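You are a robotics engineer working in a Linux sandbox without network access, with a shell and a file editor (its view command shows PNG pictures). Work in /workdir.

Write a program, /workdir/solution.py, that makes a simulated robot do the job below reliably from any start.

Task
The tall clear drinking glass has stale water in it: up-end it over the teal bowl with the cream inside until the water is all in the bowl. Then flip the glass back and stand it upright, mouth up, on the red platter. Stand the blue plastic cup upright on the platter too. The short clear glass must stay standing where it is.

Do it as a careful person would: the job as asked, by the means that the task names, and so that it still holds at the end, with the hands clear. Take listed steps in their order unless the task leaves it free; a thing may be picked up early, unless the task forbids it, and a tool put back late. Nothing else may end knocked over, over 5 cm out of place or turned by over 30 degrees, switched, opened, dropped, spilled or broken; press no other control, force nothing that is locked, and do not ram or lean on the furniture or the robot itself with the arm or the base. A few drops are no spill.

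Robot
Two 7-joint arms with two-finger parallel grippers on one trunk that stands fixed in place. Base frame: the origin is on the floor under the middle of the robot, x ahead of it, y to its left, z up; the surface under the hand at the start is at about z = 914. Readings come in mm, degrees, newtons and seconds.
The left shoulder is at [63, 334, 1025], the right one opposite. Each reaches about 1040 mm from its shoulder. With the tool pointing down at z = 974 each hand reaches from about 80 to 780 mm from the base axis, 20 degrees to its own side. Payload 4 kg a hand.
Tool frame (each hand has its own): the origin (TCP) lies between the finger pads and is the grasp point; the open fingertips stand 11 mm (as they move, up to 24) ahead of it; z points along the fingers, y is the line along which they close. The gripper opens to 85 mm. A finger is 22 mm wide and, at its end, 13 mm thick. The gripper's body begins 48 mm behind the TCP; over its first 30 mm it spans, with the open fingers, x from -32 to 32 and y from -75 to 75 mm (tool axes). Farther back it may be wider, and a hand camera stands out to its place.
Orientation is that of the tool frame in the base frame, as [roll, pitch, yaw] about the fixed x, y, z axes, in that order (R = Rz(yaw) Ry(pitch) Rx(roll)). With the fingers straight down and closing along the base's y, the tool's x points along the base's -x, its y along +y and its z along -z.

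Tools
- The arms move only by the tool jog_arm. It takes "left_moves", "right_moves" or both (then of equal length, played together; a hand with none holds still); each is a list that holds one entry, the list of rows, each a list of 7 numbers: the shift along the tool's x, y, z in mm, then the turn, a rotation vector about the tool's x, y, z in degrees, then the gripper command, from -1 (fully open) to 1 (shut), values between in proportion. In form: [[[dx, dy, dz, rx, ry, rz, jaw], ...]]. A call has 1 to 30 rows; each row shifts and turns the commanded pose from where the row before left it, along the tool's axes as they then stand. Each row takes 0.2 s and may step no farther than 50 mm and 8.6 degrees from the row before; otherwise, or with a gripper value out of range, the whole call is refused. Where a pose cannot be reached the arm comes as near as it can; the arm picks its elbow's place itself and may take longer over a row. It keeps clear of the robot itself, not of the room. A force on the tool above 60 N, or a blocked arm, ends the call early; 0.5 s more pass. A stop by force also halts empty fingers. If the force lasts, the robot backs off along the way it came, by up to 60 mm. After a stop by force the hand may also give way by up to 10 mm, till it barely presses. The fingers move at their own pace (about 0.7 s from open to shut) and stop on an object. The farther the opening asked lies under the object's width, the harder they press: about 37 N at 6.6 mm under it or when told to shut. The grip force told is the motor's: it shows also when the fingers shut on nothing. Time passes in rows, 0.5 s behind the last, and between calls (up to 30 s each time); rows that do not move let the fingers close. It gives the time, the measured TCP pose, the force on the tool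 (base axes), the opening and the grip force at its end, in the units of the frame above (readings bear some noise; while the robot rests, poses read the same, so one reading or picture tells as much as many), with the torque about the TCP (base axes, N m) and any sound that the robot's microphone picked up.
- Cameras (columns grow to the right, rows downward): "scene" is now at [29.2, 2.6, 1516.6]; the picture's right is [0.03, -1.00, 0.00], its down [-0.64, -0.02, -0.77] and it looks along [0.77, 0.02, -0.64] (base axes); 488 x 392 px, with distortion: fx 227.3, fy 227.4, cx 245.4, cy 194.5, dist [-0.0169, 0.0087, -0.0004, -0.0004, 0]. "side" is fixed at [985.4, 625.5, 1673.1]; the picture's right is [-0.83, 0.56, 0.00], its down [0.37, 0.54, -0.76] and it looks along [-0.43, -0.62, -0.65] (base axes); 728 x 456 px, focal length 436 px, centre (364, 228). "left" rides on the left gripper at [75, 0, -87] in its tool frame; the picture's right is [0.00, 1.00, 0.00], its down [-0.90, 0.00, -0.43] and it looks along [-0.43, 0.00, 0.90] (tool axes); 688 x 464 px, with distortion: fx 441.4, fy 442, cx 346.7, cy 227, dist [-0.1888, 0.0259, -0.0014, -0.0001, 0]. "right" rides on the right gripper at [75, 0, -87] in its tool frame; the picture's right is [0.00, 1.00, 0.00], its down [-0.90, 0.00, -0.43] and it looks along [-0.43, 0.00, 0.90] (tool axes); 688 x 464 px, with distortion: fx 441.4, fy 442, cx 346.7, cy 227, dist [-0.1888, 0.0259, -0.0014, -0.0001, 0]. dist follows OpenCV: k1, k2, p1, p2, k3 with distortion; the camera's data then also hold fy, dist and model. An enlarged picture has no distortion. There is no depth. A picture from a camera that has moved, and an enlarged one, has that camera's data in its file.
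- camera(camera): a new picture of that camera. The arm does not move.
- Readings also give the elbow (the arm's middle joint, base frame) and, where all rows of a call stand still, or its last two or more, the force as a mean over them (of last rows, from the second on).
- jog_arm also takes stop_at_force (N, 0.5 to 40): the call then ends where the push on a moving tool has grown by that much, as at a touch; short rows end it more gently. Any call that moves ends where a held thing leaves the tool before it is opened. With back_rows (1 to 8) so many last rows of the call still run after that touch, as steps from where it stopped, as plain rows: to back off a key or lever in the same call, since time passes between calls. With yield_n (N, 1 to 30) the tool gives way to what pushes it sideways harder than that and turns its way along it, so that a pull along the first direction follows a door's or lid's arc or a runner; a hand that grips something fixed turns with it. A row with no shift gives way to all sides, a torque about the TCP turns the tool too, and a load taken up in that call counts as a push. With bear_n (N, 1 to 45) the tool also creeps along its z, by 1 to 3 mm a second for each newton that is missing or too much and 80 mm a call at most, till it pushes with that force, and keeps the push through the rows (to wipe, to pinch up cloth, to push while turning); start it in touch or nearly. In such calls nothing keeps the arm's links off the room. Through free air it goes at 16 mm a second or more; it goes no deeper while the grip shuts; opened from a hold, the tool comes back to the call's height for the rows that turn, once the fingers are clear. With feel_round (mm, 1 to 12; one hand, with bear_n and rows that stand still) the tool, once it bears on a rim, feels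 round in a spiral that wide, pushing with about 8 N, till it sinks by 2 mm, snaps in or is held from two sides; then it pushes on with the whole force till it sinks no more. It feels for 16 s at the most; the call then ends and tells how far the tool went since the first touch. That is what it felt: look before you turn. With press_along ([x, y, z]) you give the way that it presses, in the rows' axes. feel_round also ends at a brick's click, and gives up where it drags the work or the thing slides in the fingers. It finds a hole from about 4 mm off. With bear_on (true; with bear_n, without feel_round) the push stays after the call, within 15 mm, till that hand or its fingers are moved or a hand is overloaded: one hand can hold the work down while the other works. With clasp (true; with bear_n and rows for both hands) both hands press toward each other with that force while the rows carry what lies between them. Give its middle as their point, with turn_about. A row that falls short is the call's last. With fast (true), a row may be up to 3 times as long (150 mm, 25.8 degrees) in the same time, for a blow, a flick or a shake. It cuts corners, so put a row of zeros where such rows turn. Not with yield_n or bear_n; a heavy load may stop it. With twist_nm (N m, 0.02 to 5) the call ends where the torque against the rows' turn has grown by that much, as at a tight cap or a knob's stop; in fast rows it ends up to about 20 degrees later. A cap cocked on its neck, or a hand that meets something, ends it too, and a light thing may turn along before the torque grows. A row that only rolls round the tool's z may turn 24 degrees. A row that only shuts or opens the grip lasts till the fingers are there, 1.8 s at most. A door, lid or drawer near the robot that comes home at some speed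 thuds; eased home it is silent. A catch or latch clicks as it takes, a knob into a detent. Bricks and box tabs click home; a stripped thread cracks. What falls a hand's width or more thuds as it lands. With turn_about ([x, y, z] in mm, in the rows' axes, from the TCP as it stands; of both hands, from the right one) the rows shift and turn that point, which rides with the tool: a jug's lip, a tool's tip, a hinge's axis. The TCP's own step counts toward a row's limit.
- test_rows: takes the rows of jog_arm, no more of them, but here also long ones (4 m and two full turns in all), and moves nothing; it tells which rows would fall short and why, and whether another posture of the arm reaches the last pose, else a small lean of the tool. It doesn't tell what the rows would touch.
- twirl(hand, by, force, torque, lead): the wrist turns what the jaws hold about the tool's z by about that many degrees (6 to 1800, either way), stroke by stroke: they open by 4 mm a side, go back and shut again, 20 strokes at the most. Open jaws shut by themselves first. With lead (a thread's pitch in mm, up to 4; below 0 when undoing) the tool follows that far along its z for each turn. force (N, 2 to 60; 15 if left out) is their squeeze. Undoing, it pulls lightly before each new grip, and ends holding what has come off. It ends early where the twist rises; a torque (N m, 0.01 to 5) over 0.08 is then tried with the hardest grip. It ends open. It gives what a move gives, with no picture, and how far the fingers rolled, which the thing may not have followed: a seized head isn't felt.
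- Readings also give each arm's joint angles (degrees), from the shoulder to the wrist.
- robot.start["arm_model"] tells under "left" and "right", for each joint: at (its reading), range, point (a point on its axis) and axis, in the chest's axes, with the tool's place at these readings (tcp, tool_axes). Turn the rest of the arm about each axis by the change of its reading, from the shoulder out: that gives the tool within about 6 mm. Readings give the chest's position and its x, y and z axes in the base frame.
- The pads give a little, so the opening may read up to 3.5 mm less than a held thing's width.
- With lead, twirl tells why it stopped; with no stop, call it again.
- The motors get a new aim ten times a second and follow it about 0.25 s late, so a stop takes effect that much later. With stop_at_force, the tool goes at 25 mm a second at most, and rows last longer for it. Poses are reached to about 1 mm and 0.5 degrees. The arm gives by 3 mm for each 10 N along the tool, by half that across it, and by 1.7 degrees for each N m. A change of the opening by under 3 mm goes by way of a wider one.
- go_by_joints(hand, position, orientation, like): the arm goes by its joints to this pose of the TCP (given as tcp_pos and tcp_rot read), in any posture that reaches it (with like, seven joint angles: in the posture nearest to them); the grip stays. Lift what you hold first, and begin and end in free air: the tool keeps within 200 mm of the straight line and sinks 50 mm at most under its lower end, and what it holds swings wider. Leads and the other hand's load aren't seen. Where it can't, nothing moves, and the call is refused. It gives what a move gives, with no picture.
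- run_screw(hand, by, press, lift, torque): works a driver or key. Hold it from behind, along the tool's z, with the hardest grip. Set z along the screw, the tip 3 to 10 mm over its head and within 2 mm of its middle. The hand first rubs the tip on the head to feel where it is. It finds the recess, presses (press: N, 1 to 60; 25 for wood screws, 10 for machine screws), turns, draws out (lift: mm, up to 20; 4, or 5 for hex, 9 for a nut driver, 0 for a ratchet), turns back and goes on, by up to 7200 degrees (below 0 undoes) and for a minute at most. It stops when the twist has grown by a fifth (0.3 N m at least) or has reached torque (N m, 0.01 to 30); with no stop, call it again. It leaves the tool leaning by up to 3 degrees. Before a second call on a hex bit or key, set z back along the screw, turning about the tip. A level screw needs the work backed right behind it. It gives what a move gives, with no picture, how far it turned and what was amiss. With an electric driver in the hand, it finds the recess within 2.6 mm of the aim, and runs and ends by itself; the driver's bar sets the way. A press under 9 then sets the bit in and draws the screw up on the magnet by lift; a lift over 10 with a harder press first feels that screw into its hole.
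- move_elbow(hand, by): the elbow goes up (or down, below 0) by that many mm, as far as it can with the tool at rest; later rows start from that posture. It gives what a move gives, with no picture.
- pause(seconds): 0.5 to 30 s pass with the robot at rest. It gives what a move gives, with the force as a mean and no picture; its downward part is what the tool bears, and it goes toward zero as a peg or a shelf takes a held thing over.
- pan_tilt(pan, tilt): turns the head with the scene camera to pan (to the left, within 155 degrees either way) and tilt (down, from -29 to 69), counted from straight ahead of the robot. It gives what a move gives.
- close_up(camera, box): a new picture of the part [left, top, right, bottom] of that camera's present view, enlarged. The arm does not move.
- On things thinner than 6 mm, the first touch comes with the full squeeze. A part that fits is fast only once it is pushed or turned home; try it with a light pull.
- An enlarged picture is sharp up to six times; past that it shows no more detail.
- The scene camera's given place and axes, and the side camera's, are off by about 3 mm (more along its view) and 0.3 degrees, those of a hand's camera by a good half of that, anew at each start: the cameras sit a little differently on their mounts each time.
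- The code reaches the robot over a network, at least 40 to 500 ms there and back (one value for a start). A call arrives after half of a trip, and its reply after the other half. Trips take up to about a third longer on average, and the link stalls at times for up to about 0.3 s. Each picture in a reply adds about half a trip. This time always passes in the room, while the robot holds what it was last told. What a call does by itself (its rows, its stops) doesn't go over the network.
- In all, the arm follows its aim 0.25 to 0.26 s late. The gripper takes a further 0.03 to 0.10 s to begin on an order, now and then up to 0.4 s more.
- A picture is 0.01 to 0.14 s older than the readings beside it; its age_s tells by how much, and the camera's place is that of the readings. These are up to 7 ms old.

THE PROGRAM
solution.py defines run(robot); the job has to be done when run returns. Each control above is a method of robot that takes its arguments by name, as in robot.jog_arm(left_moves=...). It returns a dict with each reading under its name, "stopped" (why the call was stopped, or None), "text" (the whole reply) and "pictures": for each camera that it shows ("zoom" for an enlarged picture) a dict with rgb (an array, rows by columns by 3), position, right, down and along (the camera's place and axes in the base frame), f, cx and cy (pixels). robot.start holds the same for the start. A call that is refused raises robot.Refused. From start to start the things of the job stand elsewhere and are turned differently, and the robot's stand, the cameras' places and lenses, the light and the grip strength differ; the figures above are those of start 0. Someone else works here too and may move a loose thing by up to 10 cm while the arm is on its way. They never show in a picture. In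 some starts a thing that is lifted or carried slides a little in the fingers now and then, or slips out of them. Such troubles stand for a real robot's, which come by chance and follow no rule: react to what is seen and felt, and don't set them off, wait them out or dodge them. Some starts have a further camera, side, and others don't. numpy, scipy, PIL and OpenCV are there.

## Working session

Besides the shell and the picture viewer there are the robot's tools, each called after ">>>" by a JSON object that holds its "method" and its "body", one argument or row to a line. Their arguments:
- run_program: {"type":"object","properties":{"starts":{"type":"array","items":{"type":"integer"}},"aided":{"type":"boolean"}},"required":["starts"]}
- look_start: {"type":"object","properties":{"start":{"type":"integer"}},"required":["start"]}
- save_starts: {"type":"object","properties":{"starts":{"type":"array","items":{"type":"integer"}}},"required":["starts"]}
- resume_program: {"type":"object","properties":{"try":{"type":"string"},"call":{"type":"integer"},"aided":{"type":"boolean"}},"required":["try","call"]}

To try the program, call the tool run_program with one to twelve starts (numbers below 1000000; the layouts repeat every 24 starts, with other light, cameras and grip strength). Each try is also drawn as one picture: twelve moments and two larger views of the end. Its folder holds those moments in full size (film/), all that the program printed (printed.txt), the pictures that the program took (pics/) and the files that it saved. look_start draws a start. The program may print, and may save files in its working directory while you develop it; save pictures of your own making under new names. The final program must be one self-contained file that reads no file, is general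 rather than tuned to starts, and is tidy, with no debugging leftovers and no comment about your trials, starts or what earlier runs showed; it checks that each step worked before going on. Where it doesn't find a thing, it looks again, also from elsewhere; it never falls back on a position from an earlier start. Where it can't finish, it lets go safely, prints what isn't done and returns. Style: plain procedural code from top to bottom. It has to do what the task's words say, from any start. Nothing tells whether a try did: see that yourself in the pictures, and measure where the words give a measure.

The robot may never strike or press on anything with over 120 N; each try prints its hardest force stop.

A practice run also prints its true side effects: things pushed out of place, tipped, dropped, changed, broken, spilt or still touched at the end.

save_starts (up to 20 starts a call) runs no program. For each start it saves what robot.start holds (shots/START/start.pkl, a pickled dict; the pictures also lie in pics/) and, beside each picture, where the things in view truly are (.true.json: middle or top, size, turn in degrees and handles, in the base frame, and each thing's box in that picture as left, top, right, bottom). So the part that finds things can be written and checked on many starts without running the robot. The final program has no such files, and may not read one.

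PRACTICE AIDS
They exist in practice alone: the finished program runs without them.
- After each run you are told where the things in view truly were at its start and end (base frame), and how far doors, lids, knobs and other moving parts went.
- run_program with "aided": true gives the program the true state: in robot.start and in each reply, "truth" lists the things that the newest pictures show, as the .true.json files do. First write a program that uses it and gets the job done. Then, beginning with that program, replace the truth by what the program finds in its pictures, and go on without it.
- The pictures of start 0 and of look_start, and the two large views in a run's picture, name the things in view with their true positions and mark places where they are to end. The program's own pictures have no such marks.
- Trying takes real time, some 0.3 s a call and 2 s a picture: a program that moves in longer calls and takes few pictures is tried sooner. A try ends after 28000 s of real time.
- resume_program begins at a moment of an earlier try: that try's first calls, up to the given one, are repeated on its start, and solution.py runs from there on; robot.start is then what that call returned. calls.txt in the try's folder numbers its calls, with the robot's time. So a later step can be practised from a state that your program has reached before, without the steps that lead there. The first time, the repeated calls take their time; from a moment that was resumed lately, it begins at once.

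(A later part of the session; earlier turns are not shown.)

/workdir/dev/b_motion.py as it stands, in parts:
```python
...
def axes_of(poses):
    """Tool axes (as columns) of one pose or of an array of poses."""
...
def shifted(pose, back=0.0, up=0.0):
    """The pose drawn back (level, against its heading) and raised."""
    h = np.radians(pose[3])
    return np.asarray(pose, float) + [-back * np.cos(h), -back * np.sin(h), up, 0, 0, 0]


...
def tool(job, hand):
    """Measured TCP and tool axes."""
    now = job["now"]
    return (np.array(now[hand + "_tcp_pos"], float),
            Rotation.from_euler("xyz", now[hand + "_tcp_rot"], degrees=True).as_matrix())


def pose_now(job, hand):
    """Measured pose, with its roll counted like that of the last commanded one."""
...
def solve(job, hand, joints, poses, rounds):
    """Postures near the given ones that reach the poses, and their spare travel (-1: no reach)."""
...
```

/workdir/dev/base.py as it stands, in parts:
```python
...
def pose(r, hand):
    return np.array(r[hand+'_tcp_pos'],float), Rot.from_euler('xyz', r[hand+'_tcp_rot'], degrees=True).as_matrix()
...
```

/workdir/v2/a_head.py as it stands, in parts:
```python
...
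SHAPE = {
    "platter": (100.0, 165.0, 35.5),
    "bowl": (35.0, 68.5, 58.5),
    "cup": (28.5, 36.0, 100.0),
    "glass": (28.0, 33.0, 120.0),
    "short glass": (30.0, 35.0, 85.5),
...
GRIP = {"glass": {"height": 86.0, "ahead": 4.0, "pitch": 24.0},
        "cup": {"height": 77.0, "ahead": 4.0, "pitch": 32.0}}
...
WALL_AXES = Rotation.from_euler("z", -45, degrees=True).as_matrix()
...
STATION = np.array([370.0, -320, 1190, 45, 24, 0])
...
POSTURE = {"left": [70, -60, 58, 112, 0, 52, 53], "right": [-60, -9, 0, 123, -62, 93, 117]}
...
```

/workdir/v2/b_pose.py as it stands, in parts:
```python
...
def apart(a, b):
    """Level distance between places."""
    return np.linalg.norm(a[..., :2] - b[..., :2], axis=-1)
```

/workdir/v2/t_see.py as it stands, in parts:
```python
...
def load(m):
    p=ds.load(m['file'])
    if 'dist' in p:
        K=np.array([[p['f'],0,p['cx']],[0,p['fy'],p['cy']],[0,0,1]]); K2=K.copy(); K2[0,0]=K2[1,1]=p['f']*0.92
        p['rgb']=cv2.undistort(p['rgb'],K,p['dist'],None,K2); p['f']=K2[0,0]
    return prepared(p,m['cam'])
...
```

```bash
cd /workdir; cat > v2/z_dev.py <<'E'


# ================================================================ development logging
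import sys, pickle, time
np.set_printoptions(precision=1, suppress=True, linewidth=220)
DEBUG=[]; META=[]; TR={}; JOB={}
NAMES={'water glass':'glass','plastic cup':'cup','short glass':'short glass','soup bowl':'bowl','red platter':'platter'}
LOG=open('log.txt','w',buffering=1)
def say(*a): print(*a,file=LOG)
def note(r):
    job=JOB.get('job')
    for t in r.get('truth',[]):
        if t['name'] not in NAMES:
            continue
        n=NAMES[t['name']]; old=TR.get(n); TR[n]=t
        if job and n==job['held']:
            if 'right_tcp_pos' in r:
                p,R=tool({'now':r}); loc=R.T@(t['centre']-p); last=JOB.get('loc')
                if last is None or np.linalg.norm(loc-last)>3: say('      HELD' if last is None else '      SLID',n,loc,'tilt',t.get('tilt'),'z',t['foot_top_z'][0]); JOB['loc']=loc
        elif old and (np.linalg.norm(np.array(old['centre'])-t['centre'])>2.5 or abs(old.get('tilt',0)-t.get('tilt',0))>2): say('      MOVED',n,old['centre'],'->',t['centre'],'tilt',t.get('tilt'))
    if job and not job['held']: JOB['loc']=None
class Spy:
    def __init__(s,r): s.r=r; s.start=r.start; s.Refused=r.Refused; s.n=0; note(r.start)
    def __getattr__(s,k):
        def call(**kw):
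            f=sys._getframe(1); names=[]
            while f and f.f_code.co_name!='_run' and f.f_code.co_name!='run':
                if 'job' in f.f_locals: JOB['job']=f.f_locals['job']
                names.append(f.f_code.co_name); f=f.f_back
            who='<'.join(n for n in names if n not in('jog','move','take_view','<listcomp>','errand','choose') and not n.startswith('w_'))
            s.n+=1
            try: r=getattr(s.r,k)(**kw)
            except Exception as e: say(s.n,who,k,'REFUSED',e); raise
            if k=='test_rows':
                if 'every row' not in r['text']: say(s.n,who,'TEST',r['text'][22:130])
            elif k=='close_up':
                note(r); META.append(dict(tag=who,cam=kw['camera'],zoom=True,now={a:b for a,b in JOB['job']['now'].items() if a not in('pictures','text','arm_model','truth')},truth=dict(TR),held=JOB['job']['held'],at=dict(JOB['job']['at'])))
                pickle.dump((META,None),open('meta.pkl','wb'))
            else:
                extra=[l[:150] for l in r['text'].split('\n') if not l.startswith(('t:','left_','right_','chest','head','stops so','hardest')) and 'joints allow' not in l and l.strip()]
                say(s.n,f"{r['t']:.0f}s",who,pose_now({'now':r}).round().astype(int),'q',np.round(r['right_joint angles']).astype(int),f"F{np.linalg.norm(r['right_contact_force']):.0f} o{r['right_opening']:.0f}",*extra); note(r)
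            return r
        return call
_locate,_hold,_run,_print=locate,measure_hold,run,print
def w_locate(job,name,views):
    r=_locate(job,name,views); d=DEBUG[-1]; t=TR.get(name)
    e=apart(r[0],np.array(t['centre'])) if r and t else 0
    if r is None or len(views)==1 or e>max(6,1.5*r[1]) or d[1]<0.45 or d[2]>0.75*d[1]:
        say('      see',name,'NONE' if r is None else f'{r[0][:2]} err {e:.1f} said {r[1]:.1f}',f'support {d[1]:.2f} second {d[2]:.2f}',np.round(d[3],2).tolist(),'BAD' if r and e>max(8,2*r[1]) else '')
    return r
def w_hold(job,name):
    r=_hold(job,name); say('      hold',r and {k:float(v) for k,v in r.items()},f'{DEBUG[-1][1]:.2f}'); return r
locate,measure_hold=w_locate,w_hold
def print(*a,**k):
    _print(*a,**k)
    if not k: _print('>>>',*a,file=LOG)
def run(robot): _run(Spy(robot))
E
cat > v2/t_plan.py <<'E'
import pickle,json,glob,time,sys
K={}; exec(open('/workdir/dev/a_head.py').read(),K); exec(open('/workdir/dev/b_motion.py').read(),K)
for f in ('a_head','b_pose','c_see','d_move','e_plan','f_job'): exec(open(f'/workdir/v2/{f}.py').read())
np.set_printoptions(precision=0, suppress=True, linewidth=220)
NAMES={'water glass':'glass','plastic cup':'cup','short glass':'short glass','soup bowl':'bowl','red platter':'platter'}
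def ik(kj,q,p,R,rounds):
    low,high=np.array(kj['robot'].start['arm_model']['right']['range']).T; q=q[None].copy()
    for i in range(rounds+1):
        places,spins,tcp,axes=K['chain'](kj,'right',q)
        e=np.hstack([(p-tcp)/300,Rotation.from_matrix(R@axes.transpose(0,2,1)).as_rotvec()])
        if np.linalg.norm(e)<0.003 or i==rounds: break
        J=np.concatenate([np.cross(spins,tcp[:,None]-places)/300,spins],2)
        st=(J@np.linalg.solve(J.transpose(0,2,1)@J+0.0005*np.eye(6),e[...,None]))[...,0]
        st*=min(1,0.35/(abs(st).max()+1e-9)); q=np.clip(q+np.degrees(st),low,high)
    return q[0],np.linalg.norm(e)<0.01,np.minimum(q[0]-low,high-q[0]).min(),places[0]
class Fake:
    class Refused(Exception): pass
    def __init__(s,i,rng,nudge):
        s.start=pickle.load(open(f'/workdir/shots/{i}/start.pkl','rb')); s.kj={'robot':s,'now':s.start}; s.T={}
        for f in glob.glob(f'/workdir/shots/{i}/pics/*.true.json'):
            for t in json.load(open(f))['things']:
                if t['name'] in NAMES: s.T[NAMES[t['name']]]=np.array([*t['centre'][:2],914.])
        if nudge:
            for _ in range(100):
                n=rng.choice(['glass','cup','bowl','platter']); a=rng.uniform(0,7); p=s.T[n]+rng.uniform(50,100)*np.array([np.cos(a),np.sin(a),0])
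                g=s.T['short glass']; d=(p-g)@WALL_AXES; r=SHAPE[n][1]
                if all(apart(p,s.T[m])>SHAPE[m][1]+r+8 for m in s.T if m!=n) and -420+SHAPE[n][0]<d[0]<190-r and d[1]>-330+r: s.T[n]=p; s.nud=n; break
        s.q=np.array(POSTURE['right'],float); s.p=STATION[:3].copy(); s.R=axes_of(STATION); s.jaw=-1; s.fails=0; s.spare=99; s.held=None; s.out=[]; s.cab=999
        s.q,_,_,_=ik(s.kj,s.q,s.p,s.R,30); s.start={**s.start,**s.read()}
    def read(s,stopped=None):
        return {'right_tcp_pos':s.p.copy(),'right_tcp_rot':Rotation.from_matrix(s.R).as_euler('xyz',degrees=True),'right_joint angles':s.q,'right_opening':65 if s.jaw>0 else 85,'stopped':stopped}
    def walk(s,rows):
        q,p,R=s.q,s.p,s.R; sp=99
        for r in np.array(rows):
            n=int(max(1,np.ceil(np.linalg.norm(r[:3])/30),np.ceil(np.linalg.norm(r[3:6])/8))); d=R@r[:3]/n
            for _ in range(n):
                p=p+d; R=R@Rotation.from_rotvec(r[3:6]/n,degrees=True).as_matrix(); q,ok,x,pl=ik(s.kj,q,p,R,12); sp=min(sp,x)
                if not ok: return None
        return q,p,R,sp,pl
    def test_rows(s,right_moves):
        ok=s.walk(right_moves[0]); s.fails+=ok is None
        return {'text':'every row is in reach' if ok else 'no'}
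    def pause(s,seconds): return s.read()
    def jog_arm(s,right_moves,stop_at_force=None):
        rows=np.array(right_moves[0]); assert len(rows)<=30 and np.linalg.norm(rows[:,:3],axis=1).max()<50 and np.linalg.norm(rows[:,3:6],axis=1).max()<8.6,rows
        if stop_at_force: rows=rows*[.75,.75,.75,1,1,1,1]
        w=s.walk(rows)
        if w is None: s.out.append('SHORT'); return s.read()
        s.q,s.p,s.R,sp,pl=w; s.spare=min(s.spare,sp); jaw=rows[-1,6]; pose=pose_now({'now':s.read()})
        b=K['arm_balls'](pl[None])[0]; s.cab=min(s.cab,(np.linalg.norm(np.maximum(np.array([525,60,1416])-b@WALL_AXES,0),axis=1)-55).min())
        if abs(pose[5])>170: s.out.append(f'pour h{pose[3]:.0f} z{pose[2]:.0f}')
        if jaw>0>s.jaw: s.held=min(('glass','cup'),key=lambda n:apart(s.T[n],s.p)); s.out.append(f'{s.held} h{pose[3]:.0f}')
        if jaw<0<s.jaw: s.T[s.held]=np.array([*shifted(pose,-4)[:2],920]); s.out.append(f"set h{pose[3]:.0f} {s.T[s.held][:2]-s.T['platter'][:2]}"); s.held=None
        s.jaw=jaw
        return s.read('touch' if stop_at_force else None)
take_view=lambda job,c:None
locate=lambda job,name,views:(job['robot'].T[name].copy(),3)
measure_hold=lambda job,name:{**GRIP[name],'aside':0}
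_p=print
rng=np.random.default_rng(int(sys.argv[2])); nudge=int(sys.argv[1]); bad=0
for i in list(range(24))*max(nudge,1):
    r=Fake(i,rng,nudge); print=lambda *a:r.out.append(' '.join(map(str,a))[:44] if 'Done' not in a[0] else 'ok'); run(r)
    d=apart(r.T['glass'],r.T['cup'])
    if not nudge or r.out[-1]!='ok' or r.fails>3 or len(r.out)>6 or d<90 or r.cab<20: _p(i,getattr(r,'nud',''),f'fails {r.fails} spare {r.spare:.0f} cab {r.cab:.0f} apart {d:.0f}',' | '.join(r.out[:9]), {k:v[:2] for k,v in r.T.items()} if r.out[-1]!='ok' else '')
E
time python3 v2/t_plan.py 0 0
```

```text
0  fails 1 spare 7 cab 33 apart 100 glass h67 | pour h45 z1110 | set h75 [25. 43.] | cup h67 | set h83 [-25. -43.] | ok 
1  fails 0 spare 12 cab 51 apart 100 glass h67 | pour h67 z1110 | set h53 [47. 17.] | cup h75 | set h60 [-47. -17.] | ok 
2  fails 0 spare 4 cab 29 apart 100 glass h60 | pour h75 z1110 | set h53 [47. 17.] | cup h75 | set h60 [-47. -17.] | ok 
3  fails 0 spare 4 cab 24 apart 100 glass h67 | pour h52 z1110 | set h60 [38. 32.] | cup h83 | set h67 [-38. -32.] | ok 
4  fails 0 spare 12 cab 50 apart 100 glass h90 | pour h60 z1110 | set h60 [47. 17.] | cup h90 | set h67 [-47. -17.] | ok 
5  fails 0 spare 4 cab 20 apart 100 glass h60 | pour h52 z1110 | set h60 [ 9. 49.] | cup h67 | set h60 [ -9. -49.] | ok 
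6  fails 1 spare 7 cab 31 apart 100 glass h67 | pour h60 z1110 | set h68 [38. 32.] | cup h68 | set h67 [-38. -32.] | ok 
7  fails 0 spare 4 cab 40 apart 98 glass h60 | pour h60 z1110 | set h52 [50.  0.] | cup h83 | set h60 [-47. -17.] | ok 
8  fails 1 spare 7 cab 30 apart 100 glass h67 | pour h52 z1110 | set h60 [38. 32.] | cup h68 | set h75 [-38. -32.] | ok 
9  fails 0 spare 4 cab 49 apart 100 glass h60 | pour h52 z1110 | set h60 [25. 43.] | cup h45 | set h53 [-25. -43.] | ok 
10  fails 0 spare 4 cab 45 apart 100 glass h60 | pour h60 z1110 | set h52 [47. 17.] | cup h82 | set h67 [-47. -17.] | ok 
11  fails 1 spare 7 cab 56 apart 100 glass h67 | pour h53 z1110 | set h82 [47. 17.] | cup h75 | set h60 [-47. -17.] | ok 
12  fails 0 spare 12 cab 26 apart 98 glass h67 | pour h60 z1110 | set h60 [-9. 49.] | cup h68 | set h52 [ -9. -49.] | ok 
13  fails 0 spare 13 cab 49 apart 100 glass h67 | pour h60 z1110 | set h52 [47. 17.] | cup h83 | set h60 [-47. -17.] | ok 
14  fails 0 spare 4 cab 43 apart 100 glass h67 | pour h98 z1110 | set h60 [47. 17.] | cup h90 | set h60 [-47. -17.] | ok 
15  fails 0 spare 4 cab 38 apart 100 glass h67 | pour h68 z1110 | set h60 [38. 32.] | cup h75 | set h67 [-38. -32.] | ok 
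16  fails 0 spare 12 cab 31 apart 98 glass h67 | pour h67 z1110 | set h60 [47. 17.] | cup h90 | set h60 [-38. -32.] | ok 
17  fails 0 spare 11 cab 40 apart 100 glass h60 | pour h60 z1110 | set h53 [47. 17.] | cup h75 | set h52 [-47. -17.] | ok 
18  fails 0 spare 12 cab 44 apart 100 glass h75 | pour h82 z1110 | set h60 [47. 17.] | cup h75 | set h68 [-47. -17.] | ok 
19  fails 0 spare 11 cab 24 apart 100 glass h67 | pour h60 z1110 | set h52 [47. 17.] | cup h75 | set h60 [-47. -17.] | ok 
20  fails 0 spare 1 cab 31 apart 100 glass h52 | pour h45 z1110 | set h60 [38. 32.] | cup h68 | set h75 [-38. -32.] | ok 
21  fails 0 spare 13 cab 26 apart 100 glass h60 | pour h60 z1110 | set h53 [25. 43.] | cup h75 | set h60 [-25. -43.] | ok 
22  fails 1 spare 11 cab 28 apart 100 glass h68 | pour h83 z1110 | set h53 [47. 17.] | cup h75 | set h60 [-47. -17.] | ok 
23  fails 2 spare 7 cab 37 apart 100 glass h67 | pour h60 z1110 | set h60 [47. 17.] | cup h82 | set h60 [-47. -17.] | ok 
real	1m6.078s
user	1m2.426s
sys	0m1.408s
```

```bash
cd /workdir/v2; ls -la; cat build.sh; wc -l *.py; cat a_head.py b_pose.py
```

```text
total 72
drwxr-xr-x 2 agent agent 4096 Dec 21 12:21 .
drwxr-xr-x 8 agent agent 4096 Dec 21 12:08 ..
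-rw-r--r-- 1 agent agent 2764 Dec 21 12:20 a_head.py
-rw-r--r-- 1 agent agent 1418 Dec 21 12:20 b_pose.py
-rwxr-xr-x 1 agent agent  245 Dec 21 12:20 build.sh
-rw-r--r-- 1 agent agent 7966 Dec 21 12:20 c_see.py
-rw-r--r-- 1 agent agent 2591 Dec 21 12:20 d_move.py
-rw-r--r-- 1 agent agent 6255 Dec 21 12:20 e_plan.py
-rw-r--r-- 1 agent agent 7654 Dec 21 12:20 f_job.py
-rw-r--r-- 1 agent agent  803 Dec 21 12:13 t_floor.py
-rw-r--r-- 1 agent agent 1368 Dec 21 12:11 t_hold.py
-rw-r--r-- 1 agent agent 4730 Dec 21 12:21 t_plan.py
-rw-r--r-- 1 agent agent 2265 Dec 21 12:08 t_see.py
-rw-r--r-- 1 agent agent 3534 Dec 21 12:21 z_dev.py
#!/bin/bash
cd /workdir/v2
if [ "$1" = dev ]; then cat a_head.py b_pose.py c_see.py d_move.py e_plan.py f_job.py z_dev.py > ../solution.py
else cat a_head.py b_pose.py c_see.py d_move.py e_plan.py f_job.py | grep -v 'DEBUG' > ../solution.py; fi
   68 a_head.py
   39 b_pose.py
  144 c_see.py
   57 d_move.py
  125 e_plan.py
  173 f_job.py
   13 t_floor.py
   19 t_hold.py
   64 t_plan.py
   38 t_see.py
   57 z_dev.py
  797 total
"""Empty the tall glass into the bowl, then stand it and the blue cup on the platter.

The right hand does the work. The left hand and the head watch it with their cameras.
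Lengths are in mm and angles in degrees, in the base frame. A pose is
[x, y, z, heading, pitch, roll]: the TCP, the way the fingers point (pitch counts
downward) and the turn about them, with the hand's camera on top at roll 0.
"""
import itertools

import cv2
import numpy as np
from scipy.spatial.transform import Rotation, Slerp

COUNTER = 914.0
TRAVEL_HEIGHT = COUNTER + 205
WORK_MIDDLE, WORK_REACH = np.array([620.0, -50.0, COUNTER]), 390.0
NUDGE_REACH = 125.0
ATTEMPTS = 12

# Radius at the foot, radius at the rim and height of each thing.
SHAPE = {
    "platter": (100.0, 165.0, 35.5),
    "bowl": (35.0, 68.5, 58.5),
    "cup": (28.5, 36.0, 100.0),
    "glass": (28.0, 33.0, 120.0),
    "short glass": (30.0, 35.0, 85.5),
}
PLATTER_OVAL, PLATTER_FLOOR = 0.885, COUNTER + 6
LOOKS_LIKE = {"glass": "short glass", "short glass": "glass"}

# Hue, its tolerance, least saturation and least value (OpenCV's scales), and the share of the wall that shows it.
COLOUR = {
    "platter": (1, 7, 140, 70, 0.7),
    "bowl": (86, 16, 80, 16, 0.2),
    "cup": (110, 11, 105, 22, 0.8),
}

# A hold: the TCP's height over the thing's foot, how far its axis lies ahead of the TCP,
# and the hand's pitch at which it is upright.
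GRIP = {"glass": {"height": 86.0, "ahead": 4.0, "pitch": 24.0},
        "cup": {"height": 77.0, "ahead": 4.0, "pitch": 32.0}}
HOLD_TOLERANCE = {"height": 7.0, "ahead": 7.5, "pitch": 5.0}
OPEN, SHUT = -1.0, 1.0

# The hand and wrist as balls [x, y, z, radius] in the tool frame.
WRIST_BACK = 309.0
HAND = np.array(
    [(0, s * y, z, r) for s in (1, -1)
     for y, z, r in ((48, 2, 14), (52, -22, 17), (61, -42, 17), (57, -78, 18), (20, -72, 27))]
    + [(-42, 0, -100, 24), (79, 0, -97, 23), (56, 25, -157, 27), (56, -25, -157, 27)]
    + [(0, 0, z, 43) for z in (-125, -160, -195, -230, -265)] + [(0, 0, -WRIST_BACK, 65)], float)
SHOULDER, ARM_LENGTH = np.array([63.0, -334.0, 1025.0]), 728.0

# The wall cupboard and the wall lie beyond these corners, counted toward the wall, along it and upward.
WALL_AXES = Rotation.from_euler("z", -45, degrees=True).as_matrix()
KEEP_OUT = ((525.0, 60.0, COUNTER + 490), (845.0, -20.0, 0.0))

# Where the hands wait and watch, and the arms' postures there.
STATION = np.array([370.0, -320, 1190, 45, 24, 0])
PAST_CUPBOARD = np.array([300.0, -250, 1190, 45, 50, -60])
LOOKOUTS = np.array([[400.0, 350, 1215, -55, 20, 0], [500, 410, 1260, -68, 28, 0], [340, 290, 1240, -42, 24, 0]])
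POSTURE = {"left": [70, -60, 58, 112, 0, 52, 53], "right": [-60, -9, 0, 123, -62, 93, 117]}


class Setback(Exception):
    """A step went wrong."""


# ---------------------------------------------------------------- poses

def axes_of(poses):
    """Tool axes (as columns) of one pose or of an array of poses."""
    h, p, r = np.moveaxis(np.radians(np.asarray(poses, float)[..., 3:]), -1, 0)
    z = np.stack([np.cos(h) * np.cos(p), np.sin(h) * np.cos(p), -np.sin(p)], -1)
    up = np.stack([np.cos(h) * np.sin(p), np.sin(h) * np.sin(p), np.cos(p)], -1)
    x = up * np.cos(r)[..., None] + np.cross(z, up) * np.sin(r)[..., None]
    return np.stack([x, np.cross(z, x), z], -1)


def tool(job):
    """Measured TCP and tool axes of the right hand."""
    return (np.array(job["now"]["right_tcp_pos"], float),
            Rotation.from_euler("xyz", job["now"]["right_tcp_rot"], degrees=True).as_matrix())


def pose_now(job):
    """Measured pose of the right hand."""
    tcp, axes = tool(job)
    heading, pitch = np.arctan2(axes[1, 2], axes[0, 2]), -np.arcsin(axes[2, 2])
    return np.array([*tcp, *np.degrees([heading, pitch, np.arctan2(-axes[2, 1], axes[2, 0])])])


def shifted(pose, back=0.0, up=0.0):
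    """The pose drawn back (level, against its heading) and raised."""
    h = np.radians(pose[3])
    return pose + [-back * np.cos(h), -back * np.sin(h), up, 0, 0, 0]


def at_height(pose, z):
    return shifted(pose, up=z - pose[2])


def apart(a, b):
    """Level distance between places."""
    return np.linalg.norm(a[..., :2] - b[..., :2], axis=-1)
```

```bash
cd /workdir/v2; cat c_see.py d_move.py
```

```text
# ---------------------------------------------------------------- seeing

def project(view, points):
    """Pixel places of points, as complex numbers."""
    ray = points - view["position"]
    depth = np.maximum(ray @ view["along"], 1)
    return view["cx"] + 1j * view["cy"] + view["f"] * (ray @ view["right"] + 1j * (ray @ view["down"])) / depth


def sample(image, pixels):
    """Values of the image at these pixels, zero outside it."""
    rows = np.clip(pixels.imag + 1.5, 0, image.shape[0] + 1).astype(int)
    columns = np.clip(pixels.real + 1.5, 0, image.shape[1] + 1).astype(int)
    return np.pad(image, 1)[rows, columns]


def take_view(job, camera):
    """A sharp picture without distortion, a mask for each coloured thing, and the camera's error per mm of range."""
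    whole = job["robot"].start["pictures"][camera]
    height, width = whole["rgb"].shape[:2]
    box = [0.04 * width, 0.02 * height, 0.96 * width, 0.98 * height]
    if camera == "scene":
        ring = WORK_REACH * np.exp(1j * np.radians(np.arange(0, 360, 30)))
        pixels = project(whole, WORK_MIDDLE + [(p.real, p.imag, 50) for p in ring])
        box = np.clip([pixels.real.min(), pixels.imag.min(), pixels.real.max(), pixels.imag.max()],
                      0, [width, height] * 2)
    view = job["robot"].close_up(camera=camera, box=[int(edge) for edge in box])["pictures"]["zoom"]
    hue, saturation, value = cv2.split(cv2.cvtColor(cv2.blur(view["rgb"], (3, 3)), cv2.COLOR_RGB2HSV))
    masks = {name: (np.abs((hue.astype(int) - aim + 90) % 180 - 90) <= span) & (saturation > pale) & (value > dark)
             for name, (aim, span, pale, dark, _) in COLOUR.items()}
    return {**view, "masks": masks, "error": 0.02 if camera == "scene" else 0.011}


def edge_field(view, name, distance):
    """Edges at the scale of the thing's outline: strength up to 1, at twice the angle of their normal."""
    blur = max(0.7, SHAPE[name][1] / 34 * view["f"] / distance)
    image = cv2.GaussianBlur(16 * np.sqrt(view["rgb"].astype(np.float32)), (0, 0), blur)
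    slope = (cv2.Sobel(image, -1, 1, 0) + 1j * cv2.Sobel(image, -1, 0, 1)) * (blur / 8)
    edges = (slope ** 2).mean(2) / ((np.abs(slope) ** 2).mean(2) + 4)
    if name not in COLOUR:
        edges *= cv2.GaussianBlur(view["masks"]["cup"].astype(np.float32), (0, 0), 2 * blur) < 0.1
    return cv2.GaussianBlur(edges.real, (0, 0), blur) + 1j * cv2.GaussianBlur(edges.imag, (0, 0), blur)


def on_wall(name, feet, angles, shares, turn=0.0):
    """Points on the wall of the thing standing at each foot, by angle round it and share of its height."""
    foot, rim, height = SHAPE[name]
    oval = PLATTER_OVAL if name == "platter" else 1.0
    angles, shares = np.broadcast_arrays(angles - turn, shares)
    level = (foot + (rim - foot) * shares) * (np.cos(angles) + 1j * oval * np.sin(angles)) * np.exp(1j * turn)
    return feet[:, None] + np.stack([level.real, level.imag, height * shares], -1).astype(np.float32)


def along_edges(view, edges, lines):
    """How well each line of points lies along edges of the picture, up to 1."""
    pixels = project(view, lines)
    way = np.diff(pixels) ** 2
    return -(sample(edges, (pixels[:, 1:] + pixels[:, :-1]) / 2) * way.conj() / (np.abs(way) + 1e-6)).real.mean(1)


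def match(view, edges, name, feet):
    """How well the picture shows the thing standing upright at each foot, up to 1."""
    foot, rim, height = SHAPE[name]
    round_it = np.linspace(0, 2 * np.pi, 33)
    score = np.ones(len(feet))
    if name in COLOUR:
        wall = project(view, on_wall(name, feet, round_it[:-1:2], np.tile([0.55, 0.8], 8)))
        score = np.minimum(1, sample(view["masks"][name], wall).mean(1) / COLOUR[name][4])
    likely = score > 0.3
    feet = feet[likely]
    turns = np.radians(np.arange(0, 180, 15)) if name == "platter" else [0.0]
    fit = np.max([along_edges(view, edges, on_wall(name, feet, round_it, 1.0, turn)) for turn in turns], 0)
    if height > rim:
        eye = view["position"] - feet
        facing = np.arctan2(eye[:, 1:2], eye[:, :1])
        flank = np.arccos(np.clip((foot + (rim - foot) * eye[:, 2] / height) / np.hypot(*eye[:, :2].T), -1, 1))
        sides = [on_wall(name, feet, facing + way * flank[:, None], np.linspace(0.05, 0.9, 7)) for way in (1, -1)]
        fit = 0.6 * fit + 0.2 * sum(along_edges(view, edges, side) for side in sides)
    score[likely] *= fit
    return score * likely


def feet_round(job, name, middle, reach, step):
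    """A square grid of places where the thing could stand."""
    ticks = np.arange(-reach, reach + step / 2, step)
    x, y = np.meshgrid(middle[0] + ticks, middle[1] + ticks)
    feet = np.column_stack([x.ravel(), y.ravel(), np.full(x.size, COUNTER)])
    if name in GRIP and "platter" in job["at"]:
        feet[apart(feet, job["at"]["platter"]) < SHAPE["platter"][0] + 15, 2] = PLATTER_FLOOR
    return feet


def locate(job, name, views):
    """Where the views agree that the thing stands, and how far off that may be. None if they don't show it."""
    middle, reach = (job["at"][name], NUDGE_REACH) if name in job["at"] else (WORK_MIDDLE, WORK_REACH)
    top, step = np.array([0, 0, SHAPE[name][2]]), SHAPE[name][1] / 11
    feet = feet_round(job, name, middle, reach, step)
    sightings, support = [], np.zeros(len(feet))
    for view in views:
        distance = np.linalg.norm(middle + top - view["position"])
        edges = edge_field(view, name, distance)
        score = match(view, edges, name, feet)
        span = 2 * round(view["error"] * distance / step) + 1
        widened = cv2.dilate(score.reshape(round(len(feet) ** 0.5), -1), np.ones((span, span))).ravel()
        support += np.maximum(0.9 * widened + 0.1 * score - 0.25, 0)
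        sightings.append((view, edges, score))
    if LOOKS_LIKE.get(name) in job["at"]:
        support *= apart(feet, job["at"][LOOKS_LIKE[name]]) > 100
    best = feet[support.argmax()]
    DEBUG.append((name, support.max(), support[apart(feet, best) > 45].max(), [s[apart(feet, best) < 20].max() for _, _, s in sightings]))
    if support.max() < 0.12 + 0.08 * len(views):
        return None
    found = []
    for view, edges, score in sightings:
        score = score * (apart(feet, best) < 18 + step)
        if score.max() > 0.4:
            close = feet_round(job, name, feet[score.argmax()], step, step / 5)
            place = close[match(view, edges, name, close).argmax()]
            found.append((place, view["error"] * np.linalg.norm(place + top - view["position"])))
    return min(found, key=lambda sighting: sighting[1], default=None)


def measure_hold(job, name):
    """How the thing sits between the fingers and how far it is off their middle. None if it isn't seen there."""
    view, (tcp, axes), usual = take_view(job, "right"), tool(job), GRIP[name]
    edges = edge_field(view, name, 140)
    feet = np.array(list(itertools.product(np.arange(-14, 24, 1.5), np.arange(-7.5, 8, 1.5),
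                                           -np.arange(usual["height"] - 24, SHAPE[name][2] + 10, 2))))
    rims, floors = (on_wall(name, feet, np.linspace(0, 2 * np.pi, 25), share) for share in (1.0, 0.04))
    fits = []
    for pitch in usual["pitch"] + np.arange(-24, 25, 3):
        turn = axes_of([0, 0, 0, 0, pitch, 0]) @ axes.T
        level = {**view, **{key: turn @ view[key] for key in ("right", "down", "along")},
                 "position": turn @ (view["position"] - tcp)}
        rim = along_edges(level, edges, rims)
        likely = np.argsort(-rim)[:200]
        score = rim[likely] + (0.4 * along_edges(level, edges, floors[likely]) if name in COLOUR else 0)
        best = likely[score.argmax()]
        fits.append((score.max() - 0.002 * abs(pitch - usual["pitch"]), rim[best], pitch, *feet[best]))
    _, clearness, pitch, ahead, aside, depth = max(fits)
    DEBUG.append(('hold', clearness, 0, []))
    return {"height": -depth, "ahead": ahead, "pitch": pitch, "aside": aside} if clearness > 0.45 else None


# ---------------------------------------------------------------- moving

def rows_through(job, poses, step=None, turn=None):
    """Rows from the present pose through the given ones: one for each, or short ones that ease in and out."""
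    tcp, axes = tool(job)
    places = np.vstack([tcp, np.array(poses)[:, :3]])
    turns = Rotation.from_matrix([axes, *axes_of(poses)])
    if step:
        lengths = np.maximum(np.linalg.norm(np.diff(places, axis=0), axis=1) / step,
                             np.degrees((turns[:-1].inv() * turns[1:]).magnitude()) / turn) + 1e-3
        marks = np.cumsum([0, *lengths])
        count = int(np.ceil(marks[-1])) + 2
        paces = np.cumsum([0, *np.minimum(np.minimum(np.arange(1, count + 1), np.arange(count, 0, -1)), 2.5)])
        times = paces / paces[-1] * marks[-1]
        places = np.column_stack([np.interp(times, marks, column) for column in places.T])
        turns = Slerp(marks, turns)(times)
    back = turns[:-1].inv()
    return np.column_stack([back.apply(np.diff(places, axis=0)), (back * turns[1:]).as_rotvec(degrees=True),
                            np.full(len(places) - 1, job["jaw"])])


def jog(job, rows, **options):
    """Play the rows. Gives why they were stopped, or None."""
    for part in np.array_split(rows, int(np.ceil(len(rows) / 30))):
        job["now"] = job["robot"].jog_arm(right_moves=[part.tolist()], **options)
        if job["now"]["stopped"]:
            break
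    return job["now"]["stopped"]


def move(job, poses, step=25.0, turn=5.0):
    """Move the right hand through the poses and check that it got there."""
    stopped = jog(job, rows_through(job, poses, step, turn))
    rest = rows_through(job, poses[-1:])[0]
    if stopped or np.linalg.norm(rest[:3]) > 6 or np.linalg.norm(rest[3:6]) > 3:
        raise Setback(stopped or "the hand fell short of its aim")


def set_jaw(job, jaw):
    job["jaw"] = jaw
    jog(job, np.array([[0, 0, 0, 0, 0, 0, jaw]] * 3))


def is_gripping(job):
    """Whether the fingers are shut on something as wide as a glass or cup."""
    return job["jaw"] == SHUT and 50 < job["now"]["right_opening"] < 79


def swing(job, hand, pose, posture):
    """Take an empty hand by its joints to a pose in free air."""
    angles = Rotation.from_matrix(axes_of(pose)).as_euler("xyz", degrees=True)
    job["now"] = job["robot"].go_by_joints(hand=hand, position=pose[:3].tolist(), orientation=angles.tolist(),
                                           like=[float(angle) for angle in posture])
    if job["now"]["stopped"]:
        raise Setback(job["now"]["stopped"])
```

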